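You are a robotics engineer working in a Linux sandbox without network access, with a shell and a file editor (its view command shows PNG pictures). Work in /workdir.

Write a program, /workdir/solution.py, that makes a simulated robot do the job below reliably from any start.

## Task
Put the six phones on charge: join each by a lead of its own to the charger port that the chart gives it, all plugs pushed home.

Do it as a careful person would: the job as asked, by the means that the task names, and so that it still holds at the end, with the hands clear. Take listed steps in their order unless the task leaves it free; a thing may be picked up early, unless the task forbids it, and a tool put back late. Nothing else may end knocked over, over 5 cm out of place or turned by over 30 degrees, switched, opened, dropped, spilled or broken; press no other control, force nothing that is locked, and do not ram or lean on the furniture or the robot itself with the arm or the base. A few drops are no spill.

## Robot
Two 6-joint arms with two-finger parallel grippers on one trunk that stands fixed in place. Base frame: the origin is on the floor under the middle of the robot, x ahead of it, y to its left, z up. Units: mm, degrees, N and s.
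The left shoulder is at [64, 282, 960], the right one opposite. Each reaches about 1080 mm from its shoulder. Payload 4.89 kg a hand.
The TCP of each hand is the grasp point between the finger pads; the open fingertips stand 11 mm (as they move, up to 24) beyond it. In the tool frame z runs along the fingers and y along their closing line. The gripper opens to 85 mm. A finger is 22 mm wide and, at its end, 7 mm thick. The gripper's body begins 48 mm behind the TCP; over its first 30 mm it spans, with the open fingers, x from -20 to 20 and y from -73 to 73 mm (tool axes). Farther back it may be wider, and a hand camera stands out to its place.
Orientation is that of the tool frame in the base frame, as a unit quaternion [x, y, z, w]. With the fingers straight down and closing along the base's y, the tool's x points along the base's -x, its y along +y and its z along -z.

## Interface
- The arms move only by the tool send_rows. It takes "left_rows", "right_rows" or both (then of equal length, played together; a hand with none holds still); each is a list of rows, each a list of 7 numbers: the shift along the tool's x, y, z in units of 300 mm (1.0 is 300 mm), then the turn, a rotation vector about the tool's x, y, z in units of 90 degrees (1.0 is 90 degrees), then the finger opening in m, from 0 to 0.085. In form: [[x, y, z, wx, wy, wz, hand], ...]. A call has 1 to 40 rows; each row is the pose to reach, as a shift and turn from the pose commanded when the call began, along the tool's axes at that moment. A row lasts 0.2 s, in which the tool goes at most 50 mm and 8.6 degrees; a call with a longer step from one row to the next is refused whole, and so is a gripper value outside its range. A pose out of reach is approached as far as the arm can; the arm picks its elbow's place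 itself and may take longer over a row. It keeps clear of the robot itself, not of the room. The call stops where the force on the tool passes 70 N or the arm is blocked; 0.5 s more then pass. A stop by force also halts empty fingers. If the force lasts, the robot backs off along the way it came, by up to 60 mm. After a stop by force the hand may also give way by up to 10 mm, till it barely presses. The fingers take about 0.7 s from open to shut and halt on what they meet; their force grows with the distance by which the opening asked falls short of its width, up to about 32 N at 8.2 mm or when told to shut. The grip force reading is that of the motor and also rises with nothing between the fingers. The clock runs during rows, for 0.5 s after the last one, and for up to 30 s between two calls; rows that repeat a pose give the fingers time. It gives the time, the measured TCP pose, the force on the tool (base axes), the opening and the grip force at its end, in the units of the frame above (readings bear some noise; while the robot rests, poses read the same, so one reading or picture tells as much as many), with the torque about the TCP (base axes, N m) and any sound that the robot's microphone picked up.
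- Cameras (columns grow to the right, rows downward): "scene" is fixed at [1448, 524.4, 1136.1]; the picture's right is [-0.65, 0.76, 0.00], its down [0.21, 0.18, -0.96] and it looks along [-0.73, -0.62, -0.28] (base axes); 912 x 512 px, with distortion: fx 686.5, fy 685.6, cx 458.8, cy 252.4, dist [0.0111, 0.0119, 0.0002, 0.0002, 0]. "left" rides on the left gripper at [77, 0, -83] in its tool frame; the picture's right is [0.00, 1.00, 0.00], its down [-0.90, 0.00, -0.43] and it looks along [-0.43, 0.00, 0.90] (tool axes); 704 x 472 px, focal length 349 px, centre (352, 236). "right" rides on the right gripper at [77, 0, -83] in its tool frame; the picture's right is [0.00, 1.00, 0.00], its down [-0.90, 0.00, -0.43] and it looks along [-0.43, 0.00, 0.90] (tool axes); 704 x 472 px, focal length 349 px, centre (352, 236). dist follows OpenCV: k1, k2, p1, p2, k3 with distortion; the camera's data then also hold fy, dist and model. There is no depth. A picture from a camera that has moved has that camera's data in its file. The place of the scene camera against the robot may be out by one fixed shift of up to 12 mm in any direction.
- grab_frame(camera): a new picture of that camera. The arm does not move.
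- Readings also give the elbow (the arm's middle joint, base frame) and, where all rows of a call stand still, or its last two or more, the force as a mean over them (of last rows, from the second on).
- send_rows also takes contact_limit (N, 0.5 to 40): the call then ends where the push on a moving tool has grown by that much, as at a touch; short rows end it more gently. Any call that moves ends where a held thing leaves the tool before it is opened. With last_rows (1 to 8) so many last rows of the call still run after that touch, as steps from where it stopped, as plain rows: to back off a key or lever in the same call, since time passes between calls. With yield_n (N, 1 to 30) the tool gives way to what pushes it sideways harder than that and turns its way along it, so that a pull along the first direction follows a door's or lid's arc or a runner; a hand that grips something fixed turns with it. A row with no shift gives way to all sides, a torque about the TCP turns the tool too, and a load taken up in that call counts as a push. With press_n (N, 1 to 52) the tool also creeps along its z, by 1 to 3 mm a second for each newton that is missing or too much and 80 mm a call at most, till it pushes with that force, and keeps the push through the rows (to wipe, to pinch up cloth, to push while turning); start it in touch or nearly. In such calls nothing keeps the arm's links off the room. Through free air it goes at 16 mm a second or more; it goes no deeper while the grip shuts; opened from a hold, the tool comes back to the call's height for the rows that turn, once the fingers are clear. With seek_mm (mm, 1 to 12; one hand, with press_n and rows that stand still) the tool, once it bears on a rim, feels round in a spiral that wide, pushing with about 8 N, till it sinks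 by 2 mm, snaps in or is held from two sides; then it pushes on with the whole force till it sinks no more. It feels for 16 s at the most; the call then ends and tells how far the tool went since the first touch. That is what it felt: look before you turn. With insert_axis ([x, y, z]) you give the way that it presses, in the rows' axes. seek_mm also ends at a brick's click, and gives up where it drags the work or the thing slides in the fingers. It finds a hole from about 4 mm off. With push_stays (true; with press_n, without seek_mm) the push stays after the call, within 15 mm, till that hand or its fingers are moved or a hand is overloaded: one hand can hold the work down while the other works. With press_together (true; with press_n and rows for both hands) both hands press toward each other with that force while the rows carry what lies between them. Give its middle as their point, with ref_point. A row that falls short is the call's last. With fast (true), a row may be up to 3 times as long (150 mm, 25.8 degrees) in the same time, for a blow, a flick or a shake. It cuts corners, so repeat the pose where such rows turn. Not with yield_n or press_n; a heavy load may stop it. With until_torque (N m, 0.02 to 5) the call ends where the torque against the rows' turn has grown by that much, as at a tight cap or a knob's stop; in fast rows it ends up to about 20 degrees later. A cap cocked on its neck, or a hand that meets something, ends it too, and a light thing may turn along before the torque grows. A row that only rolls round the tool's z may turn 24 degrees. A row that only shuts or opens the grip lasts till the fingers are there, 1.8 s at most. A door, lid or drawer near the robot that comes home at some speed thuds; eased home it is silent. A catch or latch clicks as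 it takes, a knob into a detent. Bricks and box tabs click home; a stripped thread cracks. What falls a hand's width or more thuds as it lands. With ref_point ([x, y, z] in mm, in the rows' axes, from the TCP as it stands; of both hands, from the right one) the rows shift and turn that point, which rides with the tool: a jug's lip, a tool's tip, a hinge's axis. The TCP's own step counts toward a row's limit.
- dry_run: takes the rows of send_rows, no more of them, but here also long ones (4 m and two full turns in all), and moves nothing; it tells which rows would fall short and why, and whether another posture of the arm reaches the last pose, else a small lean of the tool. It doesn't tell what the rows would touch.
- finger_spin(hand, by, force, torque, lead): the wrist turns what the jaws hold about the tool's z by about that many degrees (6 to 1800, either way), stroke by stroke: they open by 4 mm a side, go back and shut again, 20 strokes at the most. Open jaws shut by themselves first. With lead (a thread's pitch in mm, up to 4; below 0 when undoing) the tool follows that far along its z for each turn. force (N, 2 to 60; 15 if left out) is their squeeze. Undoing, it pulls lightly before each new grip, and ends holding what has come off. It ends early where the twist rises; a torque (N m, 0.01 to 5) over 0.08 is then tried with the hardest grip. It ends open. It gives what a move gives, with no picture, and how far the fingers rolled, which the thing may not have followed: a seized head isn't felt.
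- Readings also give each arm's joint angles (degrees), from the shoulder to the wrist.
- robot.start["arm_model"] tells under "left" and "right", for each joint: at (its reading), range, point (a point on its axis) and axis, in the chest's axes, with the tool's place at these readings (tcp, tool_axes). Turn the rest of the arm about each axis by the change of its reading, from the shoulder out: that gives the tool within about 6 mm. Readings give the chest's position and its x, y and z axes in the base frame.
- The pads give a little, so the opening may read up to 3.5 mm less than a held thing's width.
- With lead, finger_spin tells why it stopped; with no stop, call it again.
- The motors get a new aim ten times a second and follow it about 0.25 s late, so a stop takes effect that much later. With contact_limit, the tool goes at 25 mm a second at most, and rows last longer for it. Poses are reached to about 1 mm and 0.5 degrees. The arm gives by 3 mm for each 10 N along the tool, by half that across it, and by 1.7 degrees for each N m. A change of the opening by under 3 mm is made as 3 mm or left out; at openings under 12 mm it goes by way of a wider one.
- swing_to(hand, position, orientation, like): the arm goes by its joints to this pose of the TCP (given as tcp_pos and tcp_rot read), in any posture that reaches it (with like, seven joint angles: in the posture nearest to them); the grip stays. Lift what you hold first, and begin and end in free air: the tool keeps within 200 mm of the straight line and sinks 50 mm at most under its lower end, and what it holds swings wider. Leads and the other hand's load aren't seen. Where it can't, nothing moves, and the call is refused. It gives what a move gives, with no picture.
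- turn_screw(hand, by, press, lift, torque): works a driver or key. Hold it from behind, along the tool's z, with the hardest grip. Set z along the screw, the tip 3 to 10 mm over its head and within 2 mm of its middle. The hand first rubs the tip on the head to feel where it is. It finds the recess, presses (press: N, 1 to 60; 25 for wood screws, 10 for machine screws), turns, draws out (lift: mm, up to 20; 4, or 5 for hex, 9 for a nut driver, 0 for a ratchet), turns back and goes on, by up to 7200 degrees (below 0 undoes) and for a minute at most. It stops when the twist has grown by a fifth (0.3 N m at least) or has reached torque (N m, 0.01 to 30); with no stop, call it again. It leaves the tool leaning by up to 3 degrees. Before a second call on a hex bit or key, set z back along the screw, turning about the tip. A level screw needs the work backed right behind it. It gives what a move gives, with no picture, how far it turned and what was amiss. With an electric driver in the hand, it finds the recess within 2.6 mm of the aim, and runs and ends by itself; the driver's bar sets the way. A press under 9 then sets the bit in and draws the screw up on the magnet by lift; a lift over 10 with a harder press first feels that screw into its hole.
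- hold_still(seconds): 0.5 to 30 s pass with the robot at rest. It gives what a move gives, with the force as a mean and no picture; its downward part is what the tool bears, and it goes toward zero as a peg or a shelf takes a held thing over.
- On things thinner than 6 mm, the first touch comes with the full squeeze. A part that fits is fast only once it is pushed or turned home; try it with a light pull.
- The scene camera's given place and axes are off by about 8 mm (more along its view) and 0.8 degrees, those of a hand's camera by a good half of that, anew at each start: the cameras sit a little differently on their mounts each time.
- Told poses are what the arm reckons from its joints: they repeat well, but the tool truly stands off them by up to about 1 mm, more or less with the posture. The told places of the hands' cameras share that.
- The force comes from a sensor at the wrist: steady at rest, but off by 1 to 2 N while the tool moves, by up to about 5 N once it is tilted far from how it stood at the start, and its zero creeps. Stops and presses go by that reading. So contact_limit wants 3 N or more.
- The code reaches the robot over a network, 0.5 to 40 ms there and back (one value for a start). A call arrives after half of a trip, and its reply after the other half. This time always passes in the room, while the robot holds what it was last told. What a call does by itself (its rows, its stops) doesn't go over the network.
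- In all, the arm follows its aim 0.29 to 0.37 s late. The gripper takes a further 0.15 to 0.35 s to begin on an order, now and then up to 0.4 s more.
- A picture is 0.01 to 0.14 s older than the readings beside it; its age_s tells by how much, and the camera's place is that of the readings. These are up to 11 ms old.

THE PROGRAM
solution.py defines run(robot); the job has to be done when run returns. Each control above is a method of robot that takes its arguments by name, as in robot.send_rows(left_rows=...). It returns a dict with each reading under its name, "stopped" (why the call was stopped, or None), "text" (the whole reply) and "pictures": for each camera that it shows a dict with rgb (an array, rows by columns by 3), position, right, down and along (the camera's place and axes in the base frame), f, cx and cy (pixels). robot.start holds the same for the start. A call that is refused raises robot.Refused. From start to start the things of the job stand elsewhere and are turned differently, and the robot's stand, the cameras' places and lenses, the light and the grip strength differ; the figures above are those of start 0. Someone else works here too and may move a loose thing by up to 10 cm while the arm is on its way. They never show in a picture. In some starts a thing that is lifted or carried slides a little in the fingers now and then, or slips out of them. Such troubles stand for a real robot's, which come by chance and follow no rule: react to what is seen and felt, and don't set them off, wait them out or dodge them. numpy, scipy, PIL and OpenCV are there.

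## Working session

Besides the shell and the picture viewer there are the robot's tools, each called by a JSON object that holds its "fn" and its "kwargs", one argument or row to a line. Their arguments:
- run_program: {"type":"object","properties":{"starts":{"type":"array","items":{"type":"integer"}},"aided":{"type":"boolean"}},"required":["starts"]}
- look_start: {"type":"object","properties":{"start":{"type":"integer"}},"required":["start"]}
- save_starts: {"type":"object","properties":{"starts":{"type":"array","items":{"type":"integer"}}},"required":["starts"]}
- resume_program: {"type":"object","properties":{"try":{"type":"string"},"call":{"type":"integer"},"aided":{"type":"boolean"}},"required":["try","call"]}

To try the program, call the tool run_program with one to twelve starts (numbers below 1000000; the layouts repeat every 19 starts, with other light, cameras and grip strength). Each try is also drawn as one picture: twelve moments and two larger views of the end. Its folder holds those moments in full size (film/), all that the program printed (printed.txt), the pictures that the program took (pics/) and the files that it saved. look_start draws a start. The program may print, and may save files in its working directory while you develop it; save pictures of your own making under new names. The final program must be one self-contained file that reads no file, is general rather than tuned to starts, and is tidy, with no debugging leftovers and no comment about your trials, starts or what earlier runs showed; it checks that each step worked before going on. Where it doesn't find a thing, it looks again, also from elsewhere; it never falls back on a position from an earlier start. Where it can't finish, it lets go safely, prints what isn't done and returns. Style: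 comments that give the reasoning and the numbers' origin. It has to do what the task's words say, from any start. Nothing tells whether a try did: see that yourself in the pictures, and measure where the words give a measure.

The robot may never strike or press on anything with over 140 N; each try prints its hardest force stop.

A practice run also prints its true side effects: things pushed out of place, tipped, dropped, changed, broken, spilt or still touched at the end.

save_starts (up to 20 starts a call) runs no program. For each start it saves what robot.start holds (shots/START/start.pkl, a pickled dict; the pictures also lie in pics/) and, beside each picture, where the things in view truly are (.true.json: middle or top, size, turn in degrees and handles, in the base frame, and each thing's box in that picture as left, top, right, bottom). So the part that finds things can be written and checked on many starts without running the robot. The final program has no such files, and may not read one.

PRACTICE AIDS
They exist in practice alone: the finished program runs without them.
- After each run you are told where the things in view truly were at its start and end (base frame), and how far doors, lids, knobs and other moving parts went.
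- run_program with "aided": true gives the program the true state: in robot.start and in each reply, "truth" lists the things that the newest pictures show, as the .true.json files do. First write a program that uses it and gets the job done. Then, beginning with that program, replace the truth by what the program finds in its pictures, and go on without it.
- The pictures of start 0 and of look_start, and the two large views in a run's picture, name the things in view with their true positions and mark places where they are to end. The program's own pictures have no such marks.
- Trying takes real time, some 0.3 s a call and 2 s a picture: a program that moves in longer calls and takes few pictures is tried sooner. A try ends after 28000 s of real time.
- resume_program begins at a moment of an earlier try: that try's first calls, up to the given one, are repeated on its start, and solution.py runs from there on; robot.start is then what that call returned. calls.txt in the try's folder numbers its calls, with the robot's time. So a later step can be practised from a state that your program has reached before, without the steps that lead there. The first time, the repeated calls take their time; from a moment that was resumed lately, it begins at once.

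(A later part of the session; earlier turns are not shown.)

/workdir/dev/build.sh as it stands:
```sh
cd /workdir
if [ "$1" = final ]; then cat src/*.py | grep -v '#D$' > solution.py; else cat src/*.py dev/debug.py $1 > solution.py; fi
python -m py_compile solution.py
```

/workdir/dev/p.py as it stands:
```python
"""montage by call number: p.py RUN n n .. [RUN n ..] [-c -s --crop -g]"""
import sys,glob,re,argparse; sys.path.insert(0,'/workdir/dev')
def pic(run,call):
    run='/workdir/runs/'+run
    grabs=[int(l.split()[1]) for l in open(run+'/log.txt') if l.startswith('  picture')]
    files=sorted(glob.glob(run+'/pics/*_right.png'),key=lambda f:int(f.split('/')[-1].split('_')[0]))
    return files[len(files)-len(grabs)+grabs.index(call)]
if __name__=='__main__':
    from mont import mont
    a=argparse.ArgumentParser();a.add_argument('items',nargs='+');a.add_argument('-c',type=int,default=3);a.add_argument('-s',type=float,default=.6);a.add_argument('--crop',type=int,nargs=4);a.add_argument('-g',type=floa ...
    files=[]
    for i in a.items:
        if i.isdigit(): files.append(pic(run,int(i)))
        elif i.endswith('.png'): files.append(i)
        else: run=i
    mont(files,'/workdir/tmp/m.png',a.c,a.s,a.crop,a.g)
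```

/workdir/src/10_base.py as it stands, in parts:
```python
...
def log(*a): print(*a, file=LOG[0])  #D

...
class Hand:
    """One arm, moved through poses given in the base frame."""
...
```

```bash
cd /workdir; sed -n 308,326p runs/039_start16/log.txt | cut -c1-250; python dev/s.py 039_start8 | cut -c1-230 | head -150
```

```text
  picture 188
overview [ww(715,-5,77 q0.78), sw(678,1,78 q0.79), ww(1020,-17,95 q0.76), sw(982,-20,95 q0.76), wb(794,26,91 q0.77), sb(757,32,82 q0.70), wb(623,-2,120 q0.74), sb(591,-22,121 q0.71)]
shift ww(1020,-17,95 q0.76) to ww(946,-23,95 q0.76)
shift sw(982,-20,95 q0.76) to sw(916,-23,95 q0.76)
    r 6 aim [857.  -19.5 854.6] at [857.4 -19.3 854. ] F [ 0.1 -0.2 -0.1] gap 85.2 t 284.4  
  picture 190
    r 4 aim [933.4 -19.9 876. ] at [933.5 -19.7 876. ] F [ 1.3  0.5 -1.6] gap 85.2 t 286.1  
  picture 192
close sw(981,-20,94 q0.76)
   truth small white plug [ 0.1 -1.   0.9] 94.0 tilt 0
slide sw(981,-20,94 q0.76) [-64.5  -3.1] 0 near 0 hand 0 0 24
  way 0 0 0.04 of 0.04
    r 5 aim [964.5 -21.  804.6] at [964.4 -21.1 804.5] F [ 1.1  0.6 -1. ] gap 0.0 t 288.2  
    r 10 aim [978.7 -19.9 772.6] at [978.5 -20.2 772.4] F [ 2.   0.5 -0.8] gap 0.0 t 290.8  
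    r 4 aim [978.7 -19.9 764.6] at [978.9 -20.1 769.7] F [ 1.6 -0.1 -0.7] gap 0.0 t 292.1 stopped in row 4 (right hand): the force on the tool changed by as muc 
  pressed -2.1149998793761826
    r 40 aim [915.2 -22.8 768.9] at [933.6 -22.  770.5] F [0.1 1.2 1.4] gap 0.0 t 298.4 stopped in row 30 (right hand): the force on the tool passed its limit 
    r 5 aim [913.4 -21.9 855.4] at [913.4 -21.8 856.1] F [ 0.9  0.2 -0.9] gap 0.0 t 302.6  
-- state 197

S55[57][59] socket [-194.8 -48.3 70. ] 0.4 was [-195.2 -47.8 70. ] 0.45[61][63] socket [-116.7 -48.3 70. ] 0.69 was [-117. -47.8 70. ] 0.43[65][67] socket [-38.7 -48.3 70. ] 0.68 was [-39. -47.8 70. ] 0.43[69][71] socket [ 39.3 -4
S98[100] sw(791,20,90 q0.66)>phone3[102][104] q0.72 other 0.71 e6/0 hemmed shift sw(791,20,90>(805,14,90 sl0,0,0 e6/0
S109[111] sw(798,3,85 q0.74)>phone3[113][115] q0.76 other 0.67 take-20,10,0 ins[124] [-0.5 -2.6 0.1] 91.0 90 t5.3 OK [-0.2 1.9 0.2]
S128[130][132][134] sb(899,18,136 q0.57)>phone6[136][138] q0.62 e-18/32 hemmed shift sb(898,18,135>(905,-1,105 sl0,0,9
S143[145][147][149] sb(897,10,133 q0.59)>phone6[151][153] q0.56 z743.9 t5.1 lying sb(897,10,133 q0.59) e-18/32 hemmed shift sb(897,10,133>(900,-6,105 sl0,0,9
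S158[160][162][164] sb(894,2,125 q0.59)>phone6[166][168] q0.60 z744.0 t5.7 lying sb(894,1,125 q0.64) e-12/32 take0,15,8 TROUBLE the fingers closed to 2.8 mm on the small plug
S177[179][181][183] ?sb(893,1,125 q0.60 z744.0 t5.7)>phone6[185][187] q0.53 lying sb(899,-19,128 q0.56) other 0.44 e-18/28 take0,-5,2 TROUBLE a cable holds the fingers off the small plug
S193[195][197][199] sb(913,-37,137 q0.57)>phone6[201][203] q0.59 lying sb(912,-37,137 q0.65) shift sb(912,-37,137>(890,-16,105 sl0,0,6 e-12/0
S208[210][212][214] ?sb(890,-16,105 q0.65)>phone6[216][218] q0.56 lying sb(905,-39,128 q0.62) shift sb(905,-39,128>(875,-16,105 sl0,0,9 e6/0
S223[225] sb(889,-32,129 q0.67)>phone6[227][229] q0.70 e-18/32 take0,0,0 TROUBLE a cable holds the fingers off the small plug
S235[237][239][241] wb(922,-34,136 q0.66)>port3[243][245] q0.72 shift wb(921,-34,136>(915,-16,105 sl0,0,9
S250[252][254][256] wb(919,-31,136 q0.67)>port3[258][260] q0.73 shift wb(918,-30,136>(910,-16,105 sl0,0,9
S265[267][269][271] wb(915,-28,135 q0.68)>port3[273][275] q0.73 shift wb(913,-27,135>(905,-11,105 sl0,0,9
S280[282][284][286] wb(915,-27,136 q0.67)>port3[288][290] q0.73 shift wb(914,-26,135>(895,-6,105 sl0,-15,6 e-6/0
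S295[297][299][301] wb(912,-25,136 q0.69)>port3[303][305] q0.73 shift wb(912,-25,136>(890,4,105 sl0,0,6
S310[312][314][316] wb(908,-22,136 q0.69)>port3[318][320] q0.72 e12/32 take-15,-5,4 TROUBLE the fingers closed to 2.8 mm on the wide plug
S329[331][333][335] sb(916,-59,133 q0.63)>phone6[337][339] q0.67 shift sb(915,-59,132>(875,-16,105 sl0,-45,9 e18/0
S345[347][349][351] sb(914,-57,135 q0.65)>phone6[353][355] q0.74 shift sb(912,-56,134>(890,-16,105 sl0,-60,6 e6/0
S360[362] sb(912,-56,136 q0.67)>phone6[364][366] q0.76 shift sb(912,-56,135>(870,-16,105 sl0,-45,6
S372[374] sb(879,-33,146 q0.63)>phone6[376][378] q0.67 shift sb(879,-32,146>(860,24,105 sl0,0,3
S384[386][388][390] sb(879,-26,151 q0.62)>phone6[392][394] q0.65 shift sb(878,-26,151>(875,34,105 sl0,-15,9 e18/0
S400[402] sb(880,-21,151 q0.64)>phone6[404][406] q0.68 e-12/32 take0,0,0 TROUBLE a cable holds the fingers off the small plug
S412[414][416][418] wb(911,-8,147 q0.70)>port3[420][422] q0.71 e-6/-4 take0,-5,4[432] before level [ 0.1 -0.3 1.3] 90.0 85 level 25 -5 0 2.5 ins[437] [ 0. -0.3 0.3] 90.0 90 t9.1 OK [-0.2 0.2 0.1]
S441[443][445][447] sb(888,-31,162 q0.64)>phone6 HEARD: pop'] hang [794.7 102.6 742.9] [ 784.3 47.5 1192.8] True ins[460] [-0.3 -0.8 0.9] 90.0 90 t9.1 OK [-0.1 -0.2 0. ]
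S464[466][468][470] ?sb(795,103,40 q0.64)>phone6[472][474] q0.53 lying sb(794,109,61 q0.49) other 0.48 e-6/0 take0,0,0 TROUBLE something lies beside the small plug
S479[481] sb(800,103,51 q0.65)>phone6[483][485] q0.60 lying sb(801,102,53 q0.52) other 0.57 e-6/4 hemmed shift sb(800,103,51>(805,89,60 sl0,15,0 e30/0
S490[492] sb(780,113,24 q0.69)>phone6[494][496] q0.68 z746.4 t18.3 e12/0 take-10,0,0[506] before level [ 0.3 -0.7 0.8] 91.0 97 level 40 0 0 1.7 ins[511] [ 0.1 -1.3 0.8] 90.0 90 t5.9 OK [-0.3 0.6 -0.2]
S515[517][519] socket [-195. -48. 70.] 0.38 was [-194.8 -48.3 70. ] 0.4[521][523] socket [-116.8 -47.8 70. ] 0.67 was [-116.7 -48.3 70. ] 0.69[525][527] socket [117.5 -49. 70. ] 0.54 was [117.3 -49.3 70. ] 0.52[529][531] socket [1
S542[544] shift ww(1018,-44,85>(960,-41,85[546][548] q0.75 sl0,15,30
S553[555] sw(924,-30,74 q0.74)>phone5[557][559] q0.79 take0,10,2 ins[568] [-0.4 -0.2 0.4] 90.0 89 t6.2 OK [-0.5 -0. -0. ]
S572[574] ww(967,-56,119 q0.66)>port1[576][578] q0.72 shift ww(966,-57,117>(920,-31,105 sl0,-30,18
S583[585] ww(924,-33,105 q0.76)>port1[587][589] q0.76 e-24/0 take0,15,4 TROUBLE the fingers closed to 0.0 mm on the wide plug
S596[598] ww(958,-47,123 q0.75)>port1[600][602] q0.75 shift ww(956,-46,122>(915,-31,105 sl0,-15,15
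S607[609][611][613] ww(924,-31,112 q0.71)>port1[615][617] q0.74 e0/12 take0,10,6[628] before level [ 0.6 -12. 0.6] 91.0 91 level 80 10 10 1.5 ins[633] [ -0.4 -10.6 7.5] 90.0 119[634] failed [ -0.4 -10.6 7.5] 90.0 119[638] before l
S661[663][665][667] ?ww(805,93,90 q0.74)>port1[669][671] q0.60 z752.9 t-16.3 lying ww(801,78,41 q0.50) other 0.66 e0/8 take0,15,0 TROUBLE the fingers closed to 8.0 mm on the wide plug
S680[682][684][686] ?ww(801,82,36 q0.60 z752.9 t-16.3)>port1[688][690] q0.58 z752.7 t-14.5 lying ww(799,78,37 q0.44) other 0.63 e-6/12 take5,15,0 TROUBLE the fingers closed to 8.0 mm on the wide plug
S699[701][703][705] ?ww(800,83,34 q0.58 z752.7 t-14.5)>port1[707][709] q0.58 z752.8 t-15.1 lying ww(799,79,38 q0.46) other 0.63 shift ww(800,83,35>(775,89,60 sl0,15,3 e-6/0
S714[716] ?ww(775,89,60 q0.58)>port1[718][720] q0.57 z748.3 t0.0 lying ww(775,74,76 q-0.09) other 0.68 TROUBLE the wide plug is not where it was seen
S721[723] ?ww(775,89,60 q0.58)>port1 HEARD: pop'] hang [814.9 12.6 743.4] [ 805.3 -42.2 1193.4] True ins[736] [ 0.2 0.5 -0.1] 90.0 92 t6.8 OK [-1.2 -0.4 -0. ]
S740[742][744][746] ww(805,22,136 q0.64)>port1[748][750] q0.77 z750.2 t6.1 e-18/4 take0,10,0[761] before level [ 0.2 -1.2 -0.3] 269.0 90 level 80 10 10 1.0 ins[766] [-0.4 -0.9 0.1] 270.0 90 t8.8 OK [-0.3 0.1 0.1]
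S770[772] HEARD: pop'] ins[780] [-0.6 -0.4 0.5] 90.0 90 t7.2 OK [-1.2 -0.7 -0.3]
S784[786][788][790] wb(770,-9,78 q0.69)>port4[792][794] q0.67 e6/0 take0,0,0 ins side-43[803] [-0.1 0.7 0.4] 90.0 90 t9.9 OK [-0.6 -1. 0.1]
S807[809][811] socket [-194.8 -48. 70. ] 0.39 was [-195. -48. 70.] 0.38[813][815] socket [-117. -48. 70.] 0.64 was [-116.8 -47.8 70. ] 0.67[817][819] socket [ 39. -48.5 70. ] 0.61 was [ 39.3 -48.8 70. ] 0.62[821][823][825] sb(722,
S834[836] sb(737,-21,82 q0.69)>phone4[838][840] q0.75 take0,0,0 ins[849] [-0.5 0.1 0.7] 90.0 90 t6.9 OK [-1.1 -0.2 -0.4]
S853[855] ww(707,-12,81 q0.72)>port6[857][859] q0.79 take0,0,0 ins[868] [-0.5 -0.9 0.4] 90.0 90 t8.1 OK [-0.7 0.9 0.1]
S872[874][876] socket [-195. -48.2 70. ] 0.38 was [-194.8 -48. 70. ] 0.39[878][880] socket [-117. -48. 70.] 0.68 was [-117. -48. 70.] 0.64[882] sw(672,-8,71 q0.75)>phone2[884][886] q0.79 e6/0 take0,0,0 ins[895] [-0.4 -1.2 0. ] 90.
S899[901][903][905] HEARD: pop'] ins side31[915] [0. 0.1 0.2] 90.0 90 t8.9 OK [-0.3 0.1 -0.1]
S919[921] wb(626,8,64 q0.70)>port5[923][925] q0.73 take0,0,0 ins[934] t8.9 OK [-0.2 0. -0. ]
S938[940] sb(572,45,31 q0.66)>phone1[942][944] q0.74 take10,0,0 ins[953] t6.2 OK [ 0.3 1.1 -0.1][959][961][963][965][967][969][971]
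S971 HEARD: pop'] ins[981] [0.3 1.8 0.8] 90.0 90 t11.7 OK [-0.3 -2.7 0.2][987][989][991][993][995][997][999][1001]
```

```bash
cd /workdir; sed -n 193,198p runs/039_start16/calls.txt | cut -c1-600; python dev/p.py 039_start16 188 190 192 199 -c 2 -s 0.9 --crop 200 60 704 400; sed -n 326,345p runs/039_start16/log.txt | cut -c1-200; grep -l 'passed its limit\|blocked' runs/0[23]*/log.txt
```

```text
193 288.2 s send_rows
194 290.8 s send_rows
195 292.1 s send_rows
196 298.4 s send_rows
197 302.6 s send_rows
198 304.8 s send_rows
-- state 197
    r 8 aim [ 786.4   16.8 1028.6] at [ 787.    17.4 1028.2] F [ 0.3 -0.4 -0.2] gap 85.2 t 304.8  
  picture 199
overview [ww(715,-6,77 q0.77), sw(678,1,78 q0.79), ww(1021,-18,95 q0.75), sw(941,-22,83 q0.76), wb(794,26,91 q0.78), sb(757,32,82 q0.70), wb(623,-2,120 q0.73), sb(591,-23,121 q0.72)]
shift ww(1021,-18,95 q0.75) to ww(951,-43,95 q0.75)
shift sw(941,-22,83 q0.76) to sw(921,-28,83 q0.76)
    r 6 aim [815.8 -21.8 854.6] at [815.6 -21.6 854.4] F [0.  0.1 0.4] gap 85.2 t 311.5  
  picture 201
    r 4 aim [913.7 -22.3 869.8] at [913.9 -22.  869.4] F [ 0.6  0.3 -1. ] gap 85.2 t 313.2  
  picture 203
close sw(940,-23,82 q0.77)
   truth small white plug [-1.7  0.9  0.9] 81.0 tilt 0
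slide sw(940,-23,82 q0.77) [-19.   -5.2] 0 near 0 hand 0 0 15
  way 0 0 0.02 of 0.02
    r 5 aim [931.2 -21.5 806.9] at [931.6 -21.1 807.5] F [ 1.2  0.3 -0.3] gap 0.0 t 315.3  
    r 11 aim [940.1 -22.7 773.1] at [940.3 -22.5 773.4] F [ 1.2  0.1 -0.5] gap 0.0 t 318.1  
    r 5 aim [940.1 -22.7 765.1] at [940.5 -22.3 770.2] F [0.7 0.4 0.5] gap 0.0 t 319.5 stopped in row 5 (right hand): the force on the tool changed by as muc 
  pressed -2.05611095356353
    r 17 aim [920.8 -28.5 774. ] at [920.5 -29.  773.2] F [ 0.8  0.5 -0.9] gap 0.0 t 323.6  
    r 5 aim [903.1 -28.9 855.4] at [903.4 -28.9 856. ] F [ 0.9  0.5 -0.7] gap 0.0 t 327.6  
runs/034_start46/log.txt
runs/034_start66/log.txt
runs/035_start131/log.txt
runs/037_start200/log.txt
runs/039_start16/log.txt
```

View /workdir/tmp/m.png

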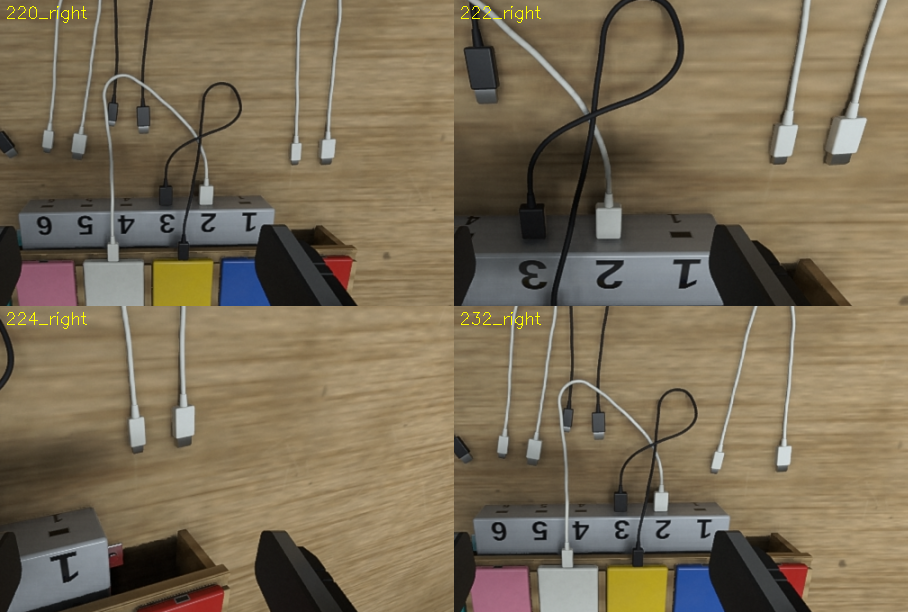

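```bash
cd /workdir; for f in 034_start46 034_start66 035_start131 037_start200; do echo == $f; grep -B3 -A1 'passed its limit\|blocked' runs/$f/log.txt | cut -c1-200 | head -12; done; grep -c '^slide' runs/03[4-9]*/log.txt | awk -F: '{s+=$2} END{print s" slides"}'; grep -A1 '^  pressed' runs/03[4-9]*/log.txt | grep stopped | cut -c1-220
```

```text
== 034_start46
    r 11 aim [874.2 -15.  776.6] at [873.9 -14.9 777.2] F [-0.3  0.5 -0.2] gap 0.0 t 505.6  
    r 6 aim [874.2 -15.  764.9] at [874.  -14.7 770.7] F [0.4 0.3 1.7] gap 0.0 t 507.4 stopped in row 6 (right hand): the force on the tool changed by as muc 
  pressed -3.025459803237095
    r 17 aim [858.4  -5.7 774.5] at [858.4  -6.2 770.7] F [-1.   1.1  1.5] gap 0.0 t 511.4 stopped in row 17 (right hand): the force on the tool passed its limit 
    r 5 aim [858.4  -6.2 855.9] at [859.2  -6.6 856.1] F [-0.4  0.6 -0.3] gap 0.0 t 515.5  
== 034_start66
slide ww(1050,-50,90 q0.76) [-79.6   7.7] 3 hand 0 0 48
  way 0 0 0.08 of 0.01
    r 9 aim [1012.6  -49.8  792.8] at [1012.7  -49.3  793. ] F [0.6 1.5 0.5] gap 0.0 t 264.8  
    r 11 aim [1038.6  -49.9  769.4] at [1041.7  -46.8  793.2] F [0.6 1.3 0.7] gap 0.0 t 267.2 stopped in row 10 (right hand): the arm was blocked (forearm on someth 
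    r 11 aim [1038.6  -49.9  769.4] at [1043.8  -46.1  806.7] F [1.  0.9 0.5] gap 0.0 t 269.8 stopped in row 7 (right hand): the arm was blocked (forearm on somethi 
TROUBLE the way to the wide plug is barred
--
slide ww(1049,-49,90 q0.75) [-70.8  37.3] 1 hand 0 0 48
  way -6 0 0.11 of 0.32
    r 9 aim [1005.6  -49.7  792.8] at [1005.3  -50.1  793.7] F [0.8 0.5 0.4] gap 0.0 t 292.8  
    r 12 aim [1037.6  -49.5  769.4] at [1033.2  -46.7  790.8] F [0.2 1.1 0.7] gap 0.0 t 295.1 stopped in row 10 (right hand): the arm was blocked (forearm on someth 
    r 11 aim [1037.6  -49.5  769.4] at [1037.4  -46.   796.8] F [0.2 0.7 0.6] gap 0.0 t 296.9 stopped in row 7 (right hand): the arm was blocked (forearm on somethi 
== 035_start131
    r 11 aim [843.5 -51.4 784.1] at [843.7 -51.4 784.1] F [-0.4  0.5  0.1] gap 0.0 t 1175.7  
    r 10 aim [843.5 -51.4 765.3] at [843.8 -51.2 771.1] F [-0.3  0.   1.8] gap 0.0 t 1178.3 stopped in row 10 (right hand): the force on the tool changed by as mu 
  pressed -5.970644847712902
    r 29 aim [851.2 -12.5 774.9] at [846.  -38.  770.4] F [0.3 0.9 2.8] gap 0.0 t 1181.2 stopped in row 13 (right hand): the force on the tool passed its limit 
    r 5 aim [846. -38. 856.] at [845.7 -38.3 856.7] F [-0.3  0.3 -0.6] gap 0.0 t 1185.3  
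--
    r 11 aim [845.1 -46.5 777.5] at [845.5 -46.7 777.2] F [ 0.   0.1 -0.5] gap 0.0 t 1240.7  
    r 7 aim [845.1 -46.5 765.3] at [845.7 -46.7 771.2] F [ 0.5 -0.3  1.7] gap 0.0 t 1242.5 stopped in row 7 (right hand): the force on the tool changed by as muc 
  pressed -3.084576226022887
    r 25 aim [855.8 -13.  775. ] at [848.  -37.5 771.4] F [-0.5 -0.7  0.4] gap 0.0 t 1244.9 stopped in row 10 (right hand): the force on the tool passed its limit 
    r 5 aim [848.  -37.5 856. ] at [847.3 -37.6 855.7] F [-0.4  1.  -1.1] gap 0.0 t 1249.0  
== 037_start200
    r 11 aim [939.5 -47.  777.4] at [939.2 -47.1 778. ] F [ 0.4 -0.9  1.4] gap 0.0 t 517.9  
    r 1 aim [939.4 -47.  777.6] at [939.1 -47.1 778. ] F [ 0.7 -0.8  1.4] gap 30.7 t 519.1  
    r 5 aim [939.5 -47.  767.9] at [939.5 -47.1 768.4] F [ 0.7 -0.5  2.1] gap 30.7 t 520.7  
    r 1 aim [939.5 -47.  768. ] at [939.1 -44.7 769.5] F [-0.2 -0.3  1.7] gap 0.5 t 521.8 stopped in row 1 (right hand): the force on the tool passed its limit  
TROUBLE the fingers closed to 0.5 mm on the wide plug
249 slides
runs/034_start46/log.txt-    r 17 aim [858.4  -5.7 774.5] at [858.4  -6.2 770.7] F [-1.   1.1  1.5] gap 0.0 t 511.4 stopped in row 17 (right hand): the force on the tool passed its limit 
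runs/035_start131/log.txt-    r 29 aim [851.2 -12.5 774.9] at [846.  -38.  770.4] F [0.3 0.9 2.8] gap 0.0 t 1181.2 stopped in row 13 (right hand): the force on the tool passed its limit 
runs/035_start131/log.txt-    r 29 aim [857.4 -13.3 775. ] at [849.6 -33.4 770.5] F [0.2 0.9 2.7] gap 0.0 t 1213.6 stopped in row 15 (right hand): the force on the tool changed by as mu 
runs/035_start131/log.txt-    r 25 aim [855.8 -13.  775. ] at [848.  -37.5 771.4] F [-0.5 -0.7  0.4] gap 0.0 t 1244.9 stopped in row 10 (right hand): the force on the tool passed its limit 
runs/037_start190/log.txt-    r 40 aim [921.  -41.2 768.2] at [966.6 -43.1 769.2] F [-1.1  0.4  2.9] gap 0.0 t 231.6 stopped in row 16 (right hand): the force on the tool changed by as mu 
runs/037_start206/log.txt-    r 40 aim [915.  -22.6 769.2] at [926.6 -22.7 770.8] F [-1.8  0.4  3.8] gap 0.0 t 251.1 stopped in row 34 (right hand): the force on the tool changed by as mu 
runs/039_start16/log.txt-    r 40 aim [915.2 -22.8 768.9] at [933.6 -22.  770.5] F [0.1 1.2 1.4] gap 0.0 t 298.4 stopped in row 30 (right hand): the force on the tool passed its limit 
```

```bash
cd /workdir
grep -n '^-- state' runs/039_start16/log.txt | sed -n 4,7p; cat > dev/x12.py <<'E'

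MAX_STEPS = 1
MODE = open('/workdir/dev/mode.txt').read().strip()
_send = Hand.send
def send(self, rows, **o):
    if MODE == 'pieces' and o.get('contact_limit') == 9:
        for i in range(0, len(rows), 4):
            ok = _send(self, rows[i:i + 4], **o)
            if not ok: return ok
        return True
    return _send(self, rows, **o)
Hand.send = send
_read = Hand.read
def read(self, reply):
    if reply.get('stopped') and 'passed' in reply['stopped']: log(reply['text'])
    _read(self, reply)
Hand.read = read
E
echo whole > dev/mode.txt; echo runs/039_start16/state_186.pkl > dev/resume.txt; ls runs/039_start16/state_186.pkl; sh dev/build.sh dev/x12.py
```

```text
229:-- state 136
249:-- state 147
286:-- state 170
326:-- state 197ls: cannot access 'runs/039_start16/state_186.pkl': No such file or directory
```

```bash
cd /workdir && wc -l src/*.py && cat src/70_job.py
```

```text
   192 src/10_base.py
   114 src/20_camera.py
   142 src/30_station.py
   109 src/35_chart.py
   367 src/40_plugs.py
   176 src/50_survey.py
   734 src/60_skills.py
   498 src/70_job.py
  2332 total


# ------------------------------------------------------------------------------------ the job

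class Job(Handler):
    """Chooses what to do next from fresh pictures, one plug at a time."""

    # Stands for a view of all the leads: from above, and from either side.
    OVERVIEWS = np.array([(-10, 95, 290, 0, 10, 0), (-180, 90, 260, 0, 10, 20),
                          (80, 70, 250, 0, 10, 8)])
    # The order of the leads, counted from the robot.  The two farthest are out of reach and have
    # to be slid nearer, so the one before them goes first and makes room.
    SEQUENCE = (3, 4, 5, 2, 1, 0)
    # With the slides, the job takes some 20 steps; it is given up after many times as much.
    MOST_STEPS, MOST_TROUBLES = 150, 40

    def __init__(self, robot):
        super().__init__(robot)
        self.troubles = 0
        self.top = None  # the last overview
        self.subject = None  # the end that is being dealt with
        self.suspects = []  # seated ends of which one has come loose, the likeliest first

    def overview(self):
        """Look at all the leads, and bring what is known of their ends up to date."""
        # After each trouble the stands shift, so that other things are hidden than before.
        stands = self.OVERVIEWS + [(0, -25, 20)[self.troubles % 3], 0, 0, 0, 0, 0]
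        top = self.top = Tabletop(self.look_around(stands[:1])[0], self.station)
        # Plugs that are in their holes appear in the picture too, shifted by their height.
        seated = [top.as_seen(end.plug.at(back)) for end in self.seated() for back in (6, 18, 30)]
        sources = {plug: top for plug in top.plugs()
                   if all(np.linalg.norm(plug.middle - place) > 11 for place in seated)}
        # If not all the loose plugs are plain to see, the other stands look under the cables.
        if sum(plug.score > 0.62 for plug in sources) < len(self.holes) - len(self.seated()):
            others = [Tabletop(view, self.station) for view in self.look_around(stands[1:])]
            overlay = Overlay([top] + others)
            log('  single', list(sources))  #D
            # What only the first picture shows is in the air, and so more often a cable.
            for plug in sources:
                plug.score -= 0.08
            sources.update({plug: overlay for plug in overlay.plugs()})
            log('  overlay', [plug for plug in sources if sources[plug] is overlay])  #D
        self.adopt(top, self.follow(distinct(sources), sources))
        log('overview', [end.plug if end.plug in sources else ('?', end.plug, end.hint and end.hint[0]) for end in self.loose()])  #D
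        return top

    def follow(self, plugs, sources):
        """Match the known loose ends with the plugs now seen; return the plugs left over.

        Most plugs stay where they were, so the cost soon levels off with distance: one that was
        dragged far cannot take the place of one that lies still.  An end may also be hidden, but
        that grows less likely with each close look that does not find it.  A far move costs 1,
        and so does a wrong colour or a score as poor as that of mere cables.
        """
        loose = self.loose()
        costs = np.zeros((len(loose), len(plugs) + len(loose)))
        for row, end in enumerate(loose):
            costs[row] = 1.35 + 0.3 * min(len(end.searched), 2)
            for column, plug in enumerate(plugs):
                distance = np.linalg.norm(plug.middle - sources[plug].as_seen(end.plug.middle))
                tried = sum(np.linalg.norm(plug.middle - place) < 15 for place in end.searched)
                costs[row, column] = (
                    1 - np.exp(-distance / 25) + distance / 900 + 0.8 * tried
                    + abs(wrapped(plug.heading - end.plug.heading)) / 900
                    + 3 * max(0.62 - plug.score, 0) + 0.9 * (plug.white != end.white)
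                    + 0.3 * (plug.kind is not end.kind))
        columns = linear_sum_assignment(costs)[1]
        for end, column in zip(loose, columns):
            end.hint = None
            if column < len(plugs):
                source = sources[plugs[column]]
                plugs[column].white = end.white
                plug = source.plug_near(plugs[column], [end.kind])
                sources[plug] = source  #D
                if min(plug.score, plugs[column].score) > 0.56:
                    end.plug, end.eye = plug, source.eye
                else:
                    end.hint = plug, source.eye
        return [plug for column, plug in enumerate(plugs) if column not in columns]

    def adopt(self, top, plugs):
        """Make leads of those plugs that a cable is seen to join.

        Where two cables run together, it helps that a lead's ends mostly lie near each other.
        """
        wide, small = ([plug for plug in plugs if plug.kind is kind and plug.score > 0.5]
                       for kind in (WIDE, SMALL))
        if len(self.ends) >= len(self.holes) or not wide or not small:
            return
        likely = np.array([[
            (link + np.exp(-np.linalg.norm(one.middle - other.middle) / 80)
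             + 3 * min(one.score, other.score, 0.65)) * (one.white == other.white)
            for link, other in zip(top.links(one.cable_end, one.heading, one.white, small), small)]
            for one in wide])
        log('adopt', wide, small, likely * 10)  #D
        for row, column in sorted(zip(*linear_sum_assignment(likely, maximize=True)),
                                  key=lambda pair: -likely[pair]):
            # Two sure plugs count 1.95, so the rest has to come from the cable or their nearness.
            if likely[row, column] > 2.35 and len(self.ends) < len(self.holes):
                one, other = End(wide[row], top.eye), End(small[column], top.eye)
                one.twin, other.twin = other, one
                self.ends += [one, other]

    def before_port(self, port, places, aside=0.0, ahead=0.0):
        """Which of these places a plug in that port would put out of the fingers' reach, give or
        take the margins.  That is its own width and length, and a finger's room around it."""
        offsets = places - port.place
        return ((abs(offsets @ self.station.across) < 21 + aside)
                & (offsets @ self.station.ahead < 50 + ahead))

    def in_the_way(self, plug, goals, other):
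        """For which goals the plug, or the cable that it trails, would close in on the other."""
        spine = other.spine()[0][::3, :2]
        path = np.array([plug.at(back) + share * (1 - back / 130) * (goals - plug.middle)
                         for back in (5, 20, 45, 70) for share in (0, 0.25, 0.5, 0.75, 1)])[..., :2]
        apart = np.linalg.norm(path[..., None, :] - spine, axis=-1).min(-1).reshape(4, 5, -1)
        # The body needs room for a finger beside it, the cable only half as much.
        room = np.minimum(np.array([25, 25, 12, 12])[:, None], apart[:, 0] - 1)
        return (apart[:, 1:].min(1) < room).any(0) | (apart[:2, -1].min(0) < 23)

    def wrong_side(self, end, places):
        """At which of these places an end would lie crossed with its twin.

        The cables keep the bend that they were laid out with, which has the wide plug on the right
        as seen from the tips.  Against that bend, the cable tends to turn a loose plug on its edge.
        """
        right = (places - end.twin.plug.middle) @ direction(end.twin.plug.heading - 90)
        return (right if end.kind is WIDE else -right) < 0

    def slide_costs(self, end, top, places, port, claims):
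        """What it costs to bring an end to each of the places, in mm of way; 1000 rules one out."""
        station, plug = self.station, end.plug
        # What covers a hand's room around a place counts, except for the plug itself.
        clutter = top.clutter()
        cv2.line(clutter, *top.cells(plug.at(np.array([[-8], [55]]))).round().astype(int).tolist(),
                 0, int(22 / top.STEP))
        clutter = cv2.blur(clutter, (int(40 / top.STEP), int(36 / top.STEP)))
        distances = np.linalg.norm((places - plug.middle)[:, :2], axis=1)
        costs = distances + 200 * top.read(clutter, places[None])[0]
        # A plug that keeps springing back is slid farther each time.
        costs += 1000 * (distances < 15 + 10 * np.clip(end.shifts - 2, 0, 4))
        # Close to the charger, the cables from the phones hang in the hand's way.
        costs += np.maximum(55 - station.local(places)[:, 1], 0)
        # Pushed back along its own cable, a plug tends to swing round or to spring back.
        costs += np.maximum((places - plug.middle) @ direction(plug.heading), 0)
        for hole in self.holes:
            if hole is port or hole.kind is WIDE and hole.end:
                costs += 1000 * self.before_port(hole, places, 9, 9)
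            if hole.kind is WIDE and hole.end:
                # The way there must not cross a seated plug, and had better not cross its cable.
                here, there = ((station.local(where) - station.local(hole.place)).T
                               for where in (plug.middle, places))
                share = abs(here[0]) / (abs(here[0] - there[0]) + 1e-6)
                crossing = here[1] + share * (there[1] - here[1])
                costs += (here[0] * there[0] < 0) * np.where(crossing < 65, 1000, 40)
        if np.linalg.norm(plug.middle - end.twin.plug.middle) < 90:
            costs += 100 * self.wrong_side(end, places)
        for other in self.loose():
            if other is not end:
                claimed = any(other is claimant for claimant, _ in claims)
                costs += (1000 if claimed else 90) * self.in_the_way(plug, places, other.plug)
        return costs

    def better_place(self, end, top, pitches, port=None, claims=(), slack=0.0):
        """The plug as it would lie at the nearest place where it can be taken with ease.

        It keeps clear of `port`, and of the ways that other plugs claim for themselves.  With
        `slack` it may still lie so far out of reach.
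        """
        station, plug = self.station, end.plug
        places = grid(station.at(0, 0, end.kind.height / 2), station.across, station.ahead,
                      np.arange(-215, 230, 5), np.arange(36, 190, 5)).reshape(-1, 3)
        # Some reach is kept in hand, and more for a plug that has sprung back or lagged before.
        outward = (6 + 5 * min(end.shifts, 4) - slack) * station.across
        # On the way it is turned toward the charger, by 50 degrees at most.
        off_square = wrapped(plug.heading - station.heading)
        turn = np.clip(np.clip(off_square, -30, 15) - off_square, -50, 50)
        for index in np.argsort(self.slide_costs(end, top, places, port, claims)):
            laid = plug.moved(places[index] - plug.middle, turn)
            farther = laid.moved(outward)
            if (self.overreach(farther) < 70 and self.plan_grasp(farther, pitches, [], EASY)
                    and (slack or self.plan_grasp(laid, pitches, self.seated(), EASY))
                    and not any(self.in_the_way(claimant.plug, goal[None], laid)[0]
                                for claimant, goal in claims)):
                return laid
        raise Trouble('there is no room for the %s plug' % end.kind.name)

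    def shift(self, end, top, close, pitches, port=None, claims=(), slack=0.0):
        """Slide a plug toward a better place, or else first a plug that lies in its way there.

        `close` holds the pictures of `look_at`, if they have just been taken.
        """
        goal = self.better_place(end, top, pitches, port, claims, slack)
        log('shift', end.plug, 'to', goal)  #D
        claims = [*claims, (end, goal.middle)]
        blockers = [other for other in self.loose() if all(other is not one for one, _ in claims)
                    and other.shifts < 5 and other.failures < 3
                    and self.in_the_way(end.plug, goal.middle[None], other.plug)[0]]
        if blockers and len(claims) < 4:
            other = min(blockers, key=lambda one: np.linalg.norm(one.plug.middle - end.plug.middle))
            return self.shift(other, top, None, [0], port, claims)
        self.subject = end
        end.shifts, end.fumbles = end.shifts + 1, 0
        close = close or self.look_at(end)
        shift = (goal.middle - end.plug.middle) * [1, 1, 0]
        turn = wrapped(goal.heading - end.plug.heading)
        # Over a longer stroke the fingertip would creep off the plug.
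        share = 1 / max(1, np.linalg.norm(shift) / 80, abs(turn) / 50)
        self.slide(end, share * shift, share * turn, close)

    def easy_holes(self, hole):
        """The like holes that an upright hand reaches, the nearest to this one's partner first."""
        return sorted((other for other in self.holes
                       if other.kind is hole.kind and self.pitches_for(other)),
                      key=lambda other: np.linalg.norm(other.place - hole.partner.place))

    def stand_in(self, end, hole):
        """The hole that an end goes into first, on its way to this one; None if it finds no room.

        An upright hand has to reach it.  And the cable from a port must not come to lie along its
        lead's small plug, so in that case the wide plug waits in the next port.
        """
        spares = [other for other in self.easy_holes(hole) if not other.end]
        if hole not in spares:
            return spares[0] if spares else None
        twin = end.twin.plug.middle
        if end.kind is SMALL or end.twin.hole or not self.before_port(hole, twin, 9, np.inf):
            return hole
        side = np.sign(self.across(end.plug.middle) - self.across(twin))
        return next((other for other in spares
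                     if np.linalg.norm(other.place - hole.place) < 1.5 * PORT_PITCH
                     and side * (self.across(other.place) - self.across(twin)) > 30), hole)

    def choose(self):
        """The end to deal with next and its hole; of a fresh lead, the wide end.

        A lead that is begun is finished at once, before other cables come to lie on its free end.
        The free leads go to the free pairs of holes in the order in which they lie, so that the
        fewest cross.
        """
        ports = sorted((hole for hole in self.holes if hole.kind is WIDE),
                       key=lambda port: self.across(port.place + port.partner.place))

        def turn(hole):
            """A phone beyond easy reach needs another one as its stand-in, so it cannot be late."""
            port = hole if hole.kind is WIDE else hole.partner
            usual = self.SEQUENCE.index(ports.index(port))
            return usual if self.pitches_for(port.partner) else min(usual, 2.4)

        moves = [(turn(end.twin.goal) / 10 - 1, end, end.twin.goal.partner)
                 for end in self.loose() if end.twin.hole]
        # A plug stays in its stand-in until the far leads are done, as its loop would hinder them.
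        moves += [(2.5, end, end.goal) for end in self.seated() if end.hole is not end.goal]
        goals = [end.goal for end in self.seated()]
        free = [port for port in ports if port not in goals and port.partner not in goals]
        leads = [end for end in self.loose() if end.kind is WIDE and not end.twin.hole]
        if free and leads:
            gaps = [[self.across((end.plug.middle + end.twin.plug.middle) / 2)
                     - (ports.index(port) - 2.5) * PHONE_PITCH for port in free] for end in leads]
            moves += [(turn(free[column]), leads[row], free[column])
                      for row, column in zip(*linear_sum_assignment(np.square(gaps)))]
        moves = [move for move in moves if not move[2].end]
        if not moves:
            raise Trouble('no free lead is to be seen')
        # An end that keeps failing lets the others go first, which may free it.
        return min(moves, key=lambda move: move[0] + 0.4 * max(move[1].failures - 6, 0) ** 2)[1:]

    def small_goes_first(self, wide, port):
        """Whether a fresh lead is better begun at its small end.

        The end that waits is drawn up to 30 mm toward the charger, and must not get under a plug
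        there.  And of a far lead, the nearer end clears the way for the other.
        """
        def cornered(end, ports):
            return any(self.before_port(hole, end.plug.middle, 10, 30) for hole in ports)

        small = wide.twin
        filled = [end.hole for end in self.seated() if end.kind is WIDE]
        if port.partner.end or abs(wide.failures - small.failures) > 2:
            return wide.failures > small.failures and not port.partner.end
        if self.overreach(wide.plug) > max(self.overreach(small.plug), 0):
            return True
        return (cornered(small, filled + [self.stand_in(wide, port) or port])
                and not cornered(wide, filled))

    def check_seat(self):
        """After a pop, find the plug that has come loose: put in the likeliest afresh."""
        end = self.subject = self.suspects[0]
        hole = end.hole
        if not (hole and self.draw_out(end)):
            self.suspects.clear()
        del self.suspects[:1]
        if hole:
            self.insert(hole)

    def inspect(self):
        """Look at the seated plugs from close by, and suspect the one that stands most askew.

        A plug that is fast has 2 degrees of play sideways and 4 up and down; one that was levered
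        out of its seat, which makes no sound, stands 6 degrees askew or more.  The bounds lie
        between these, with more room for the tilt, which shows poorly from above.
        """
        heading, worst = self.station.heading, 1.0
        views = self.look_around([(across, -25, 150, 0, 0, 0) for across in range(-230, 200, 70)])
        for end in self.seated():
            place = end.hole.place
            views.sort(key=lambda view: abs(self.across(view.pos) - self.across(place)))
            plug = as_seated(Plug(end.kind, place, heading, end.white, 1.0), views[:3])
            skew = np.hypot(wrapped(plug.heading - heading) / 3.6, plug.tilt / 11)
            # The flanks of a black plug in deep shade still score 0.4; under half that, it is gone.
            amiss = skew if plug.score > 0.2 else 1.5
            log('inspect', end.hole.name, plug, '%.2f' % amiss, [(t['yaw'], t['tilt']) for t in self.truths(end.hole.place + 7 * self.station.ahead)])  #D
            end.askew = amiss > 1
            if amiss > worst and end.doubts < 2:
                worst, self.suspects = amiss, [end]
                end.plug = Plug(end.kind, end.plug.front, plug.heading, end.white, 1.0)
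        for end in self.suspects:
            end.doubts += 1
        return not self.suspects

    def resting_place(self, end, top):
        """How a plug that is in the fingers had best be laid on the table."""
        if not end.twin.hole:
            return self.better_place(end, top, [0])
        return end.plug.moved(self.open_spot(end, top) - end.plug.middle,
                              self.station.heading - end.plug.heading)

    def evict(self, end, top):
        """Take a plug out of its hole for the time being, and lay it on the table."""
        log('evict', end.hole.name)  #D
        self.draw_out(end)
        self.put_down(self.resting_place(end, top))

    def open_spot(self, end, top):
        """The barest spot of the table where this end can be taken, and not far from its twin."""
        station = self.station
        places = grid(station.at(0, 0, end.kind.height / 2), station.across, station.ahead,
                      np.arange(-180, 110, 10), np.arange(90, 210, 10)).reshape(-1, 3)
        clutter = cv2.blur(top.clutter(), (int(70 / top.STEP),) * 2)
        # The twin goes back into its hole, and from 250 mm on it would drag this end along.
        apart = np.linalg.norm(places - end.twin.hole.place, axis=1)
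        reach = np.linalg.norm((places - self.hand.shoulder)[:, :2], axis=1)
        costs = (1500 * top.read(clutter, places[None])[0] + 40 * self.dice.random(len(places))
                 + 0.5 * apart + 6 * np.maximum(apart - 250, 0) + 80 * self.wrong_side(end, places)
                 + 1000 * (reach > UPRIGHT_REACH - 20))
        return places[costs.argmin()]

    def set_free(self, end, top):
        """Make a plug that is lost or stuck fit to be taken; return False if there is no need.

        It is drawn into the open by its lead's other end.  If that cannot be had either, a plug
        that covers it is taken out for the time being.
        """
        if end.twin.hole and (len(end.searched) >= 3 or end.setbacks >= 4 or end.shifts >= 7):
            spot, hole = self.open_spot(end, top), end.twin.hole
            self.draw_out(end.twin)
            end.setbacks, end.shifts, end.fumbles, end.searched = 0, 0, 0, []
            self.hang_out(spot)
            self.insert(hole)
            return True
        for other in self.seated():
            if (end.setbacks >= 4 and other.kind is WIDE
                    and self.before_port(other.hole, end.plug.middle)):
                end.setbacks, end.searched = 0, []
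                self.evict(other, top)
                return True
        return False

    def step(self):
        """Do the next thing toward filling a hole."""
        if self.hand.pops and not self.suspects:
            # Most often it was pulled out by its own cable, or else by one that the hand caught.
            place = self.hand.pops.pop(0)
            self.suspects = sorted(self.seated(), key=lambda end: (
                end.twin is not self.subject, np.linalg.norm(end.plug.middle - place)))
        if self.suspects:
            return self.check_seat()
        self.subject = None
        for socket in self.holes:
            if socket.doubtful and not socket.end:
                self.measure_again(socket)
        top = self.overview()
        end, hole = self.choose()
        self.subject = end
        if end.hole:
            self.draw_out(end)
            return self.insert(end.goal)
        if not end.twin.hole:
            # A leaning hand needs room, so a far plug is slid in before its own lead stands there.
            if self.overreach(end.plug) > 65 and end.shifts < 4 and end.failures < 3:
                return self.shift(end, top, None, [0], slack=30)
            if self.small_goes_first(end, hole):
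                end, hole = end.twin, hole.partner
        self.subject = end
        log('=====', end.plug, 'for', hole.name)  #D
        if not self.set_free(end, top):
            self.bring(end, hole, top)

    def bring(self, end, hole, top):
        """Put a loose end into its hole or a stand-in, or else do what has to come before that."""
        target = self.stand_in(end, hole)
        if not target:
            return self.evict(self.easy_holes(hole)[0].end, top)
        pitches = self.pitches_for(target)
        # A loose plug right before the port would end up under the one that goes in there.
        for other in self.loose():
            if (hole.kind is WIDE and other is not end and other.shifts < 3 and other.failures < 3
                    and self.before_port(target, other.plug.middle)):
                return self.shift(other, top, None, [0], target)
        close = self.look_at(end)
        plan = functools.partial(self.plan_grasp, end.plug, pitches,
                                 [other for other in self.ends if other is not end])
        # An odd grasp is only risked once several slides have not helped.
        grasp = plan(PLAIN) or plan(PLAIN, shove=True) or end.shifts >= 4 and plan(np.inf)
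        if end.fumbles >= 2 or not grasp:
            return self.shift(end, top, close, pitches)
        aside, back, risk = self.way_in(end, grasp.over, grasp.axes, close, grasp)
        if end.shifts < 2 and (risk > 1.3 or self.hemmed(end.plug, close)):
            log('  hemmed')  #D
            return self.shift(end, top, close, pitches)
        end.fumbles += 1
        self.take(end, grasp, aside, back)
        end.goal = hole
        self.insert(target)

    def recover(self):
        """After a trouble: put away a plug that is still held, and lift the hand."""
        hand, hold = self.hand, self.hold
        end = hold and hold.end
        if end and not end.hole:
            below = np.append(self.held_front()[:2], self.station.table + end.kind.height / 2)
            if hold.source and hold.source is not end.goal:
                # It is safest back in its stand-in.  Once off its diagonal, it rolls till square.
                self.rise()
                hand.travel(leg(dwell=8))
                if abs(hand.gap - end.kind.width) <= 0.5:
                    hold.roll = 0
                with contextlib.suppress(*FAILURES):
                    self.check_hold()
                    return self.insert(hold.source)
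            if hand.gap > 5:
                for place in (lambda: self.resting_place(end, self.top), lambda: end.plug):
                    with contextlib.suppress(*FAILURES):
                        return self.put_down(place())
            # It has slipped out, and lies somewhere below.
            end.plug = end.plug.moved(below - end.plug.front)
        self.let_go()

    def undone(self):
        """The ports that are not yet joined to their phones."""
        return [hole for hole in self.holes
                if hole.kind is WIDE and not (hole.end and hole.end.twin.hole is hole.partner)]

    def work(self):
        """Go on until all is done and has been checked, or troubles will not cease."""
        self.survey()
        log('pitches', [(hole.name, self.pitches_for(hole)) for hole in self.holes])  #D
        for _ in range(self.MOST_STEPS):
            try:
                if not (self.undone() or self.suspects or self.hand.pops) and self.inspect():
                    return
                self.step()
            except FAILURES as failure:
                log('TROUBLE', failure if isinstance(failure, Trouble) else traceback.format_exc())  #D
                self.troubles += 1
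                if self.subject:
                    self.subject.failures += 1
                    self.subject.setbacks += 1
                self.recover()
                if self.troubles > self.MOST_TROUBLES:
                    raise
        raise Trouble('the leads do not come right')

    def withdraw(self):
        """Put away whatever is held, and take the hand well clear of the work."""
        if self.station:
            self.recover()
            self.hand.move(leg(self.station.at(0, -25, 250), hand_frame(self.station.heading), 85))

    def shortcomings(self):
        """What is not done, in words."""
        if not self.holes:
            return ['no phone is put on charge']
        return ([f'{port.name} is not joined to {port.partner.name}' for port in self.undone()]
                + [f'the plug in {end.hole.name} may not be pushed home' for end in self.seated()
                   if end.askew or end in self.suspects])


def run(robot):
    """Do the job, take the hand away in any case, and tell how it has ended."""
    job = Job(robot)
    for stage in (job.work, job.withdraw):
        try:
            stage()
        except FAILURES as failure:
            print('Stopped:', failure)
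    missing = job.shortcomings()
    print('Not done: ' + '; '.join(missing) if missing else 'All six phones are on charge.')
```

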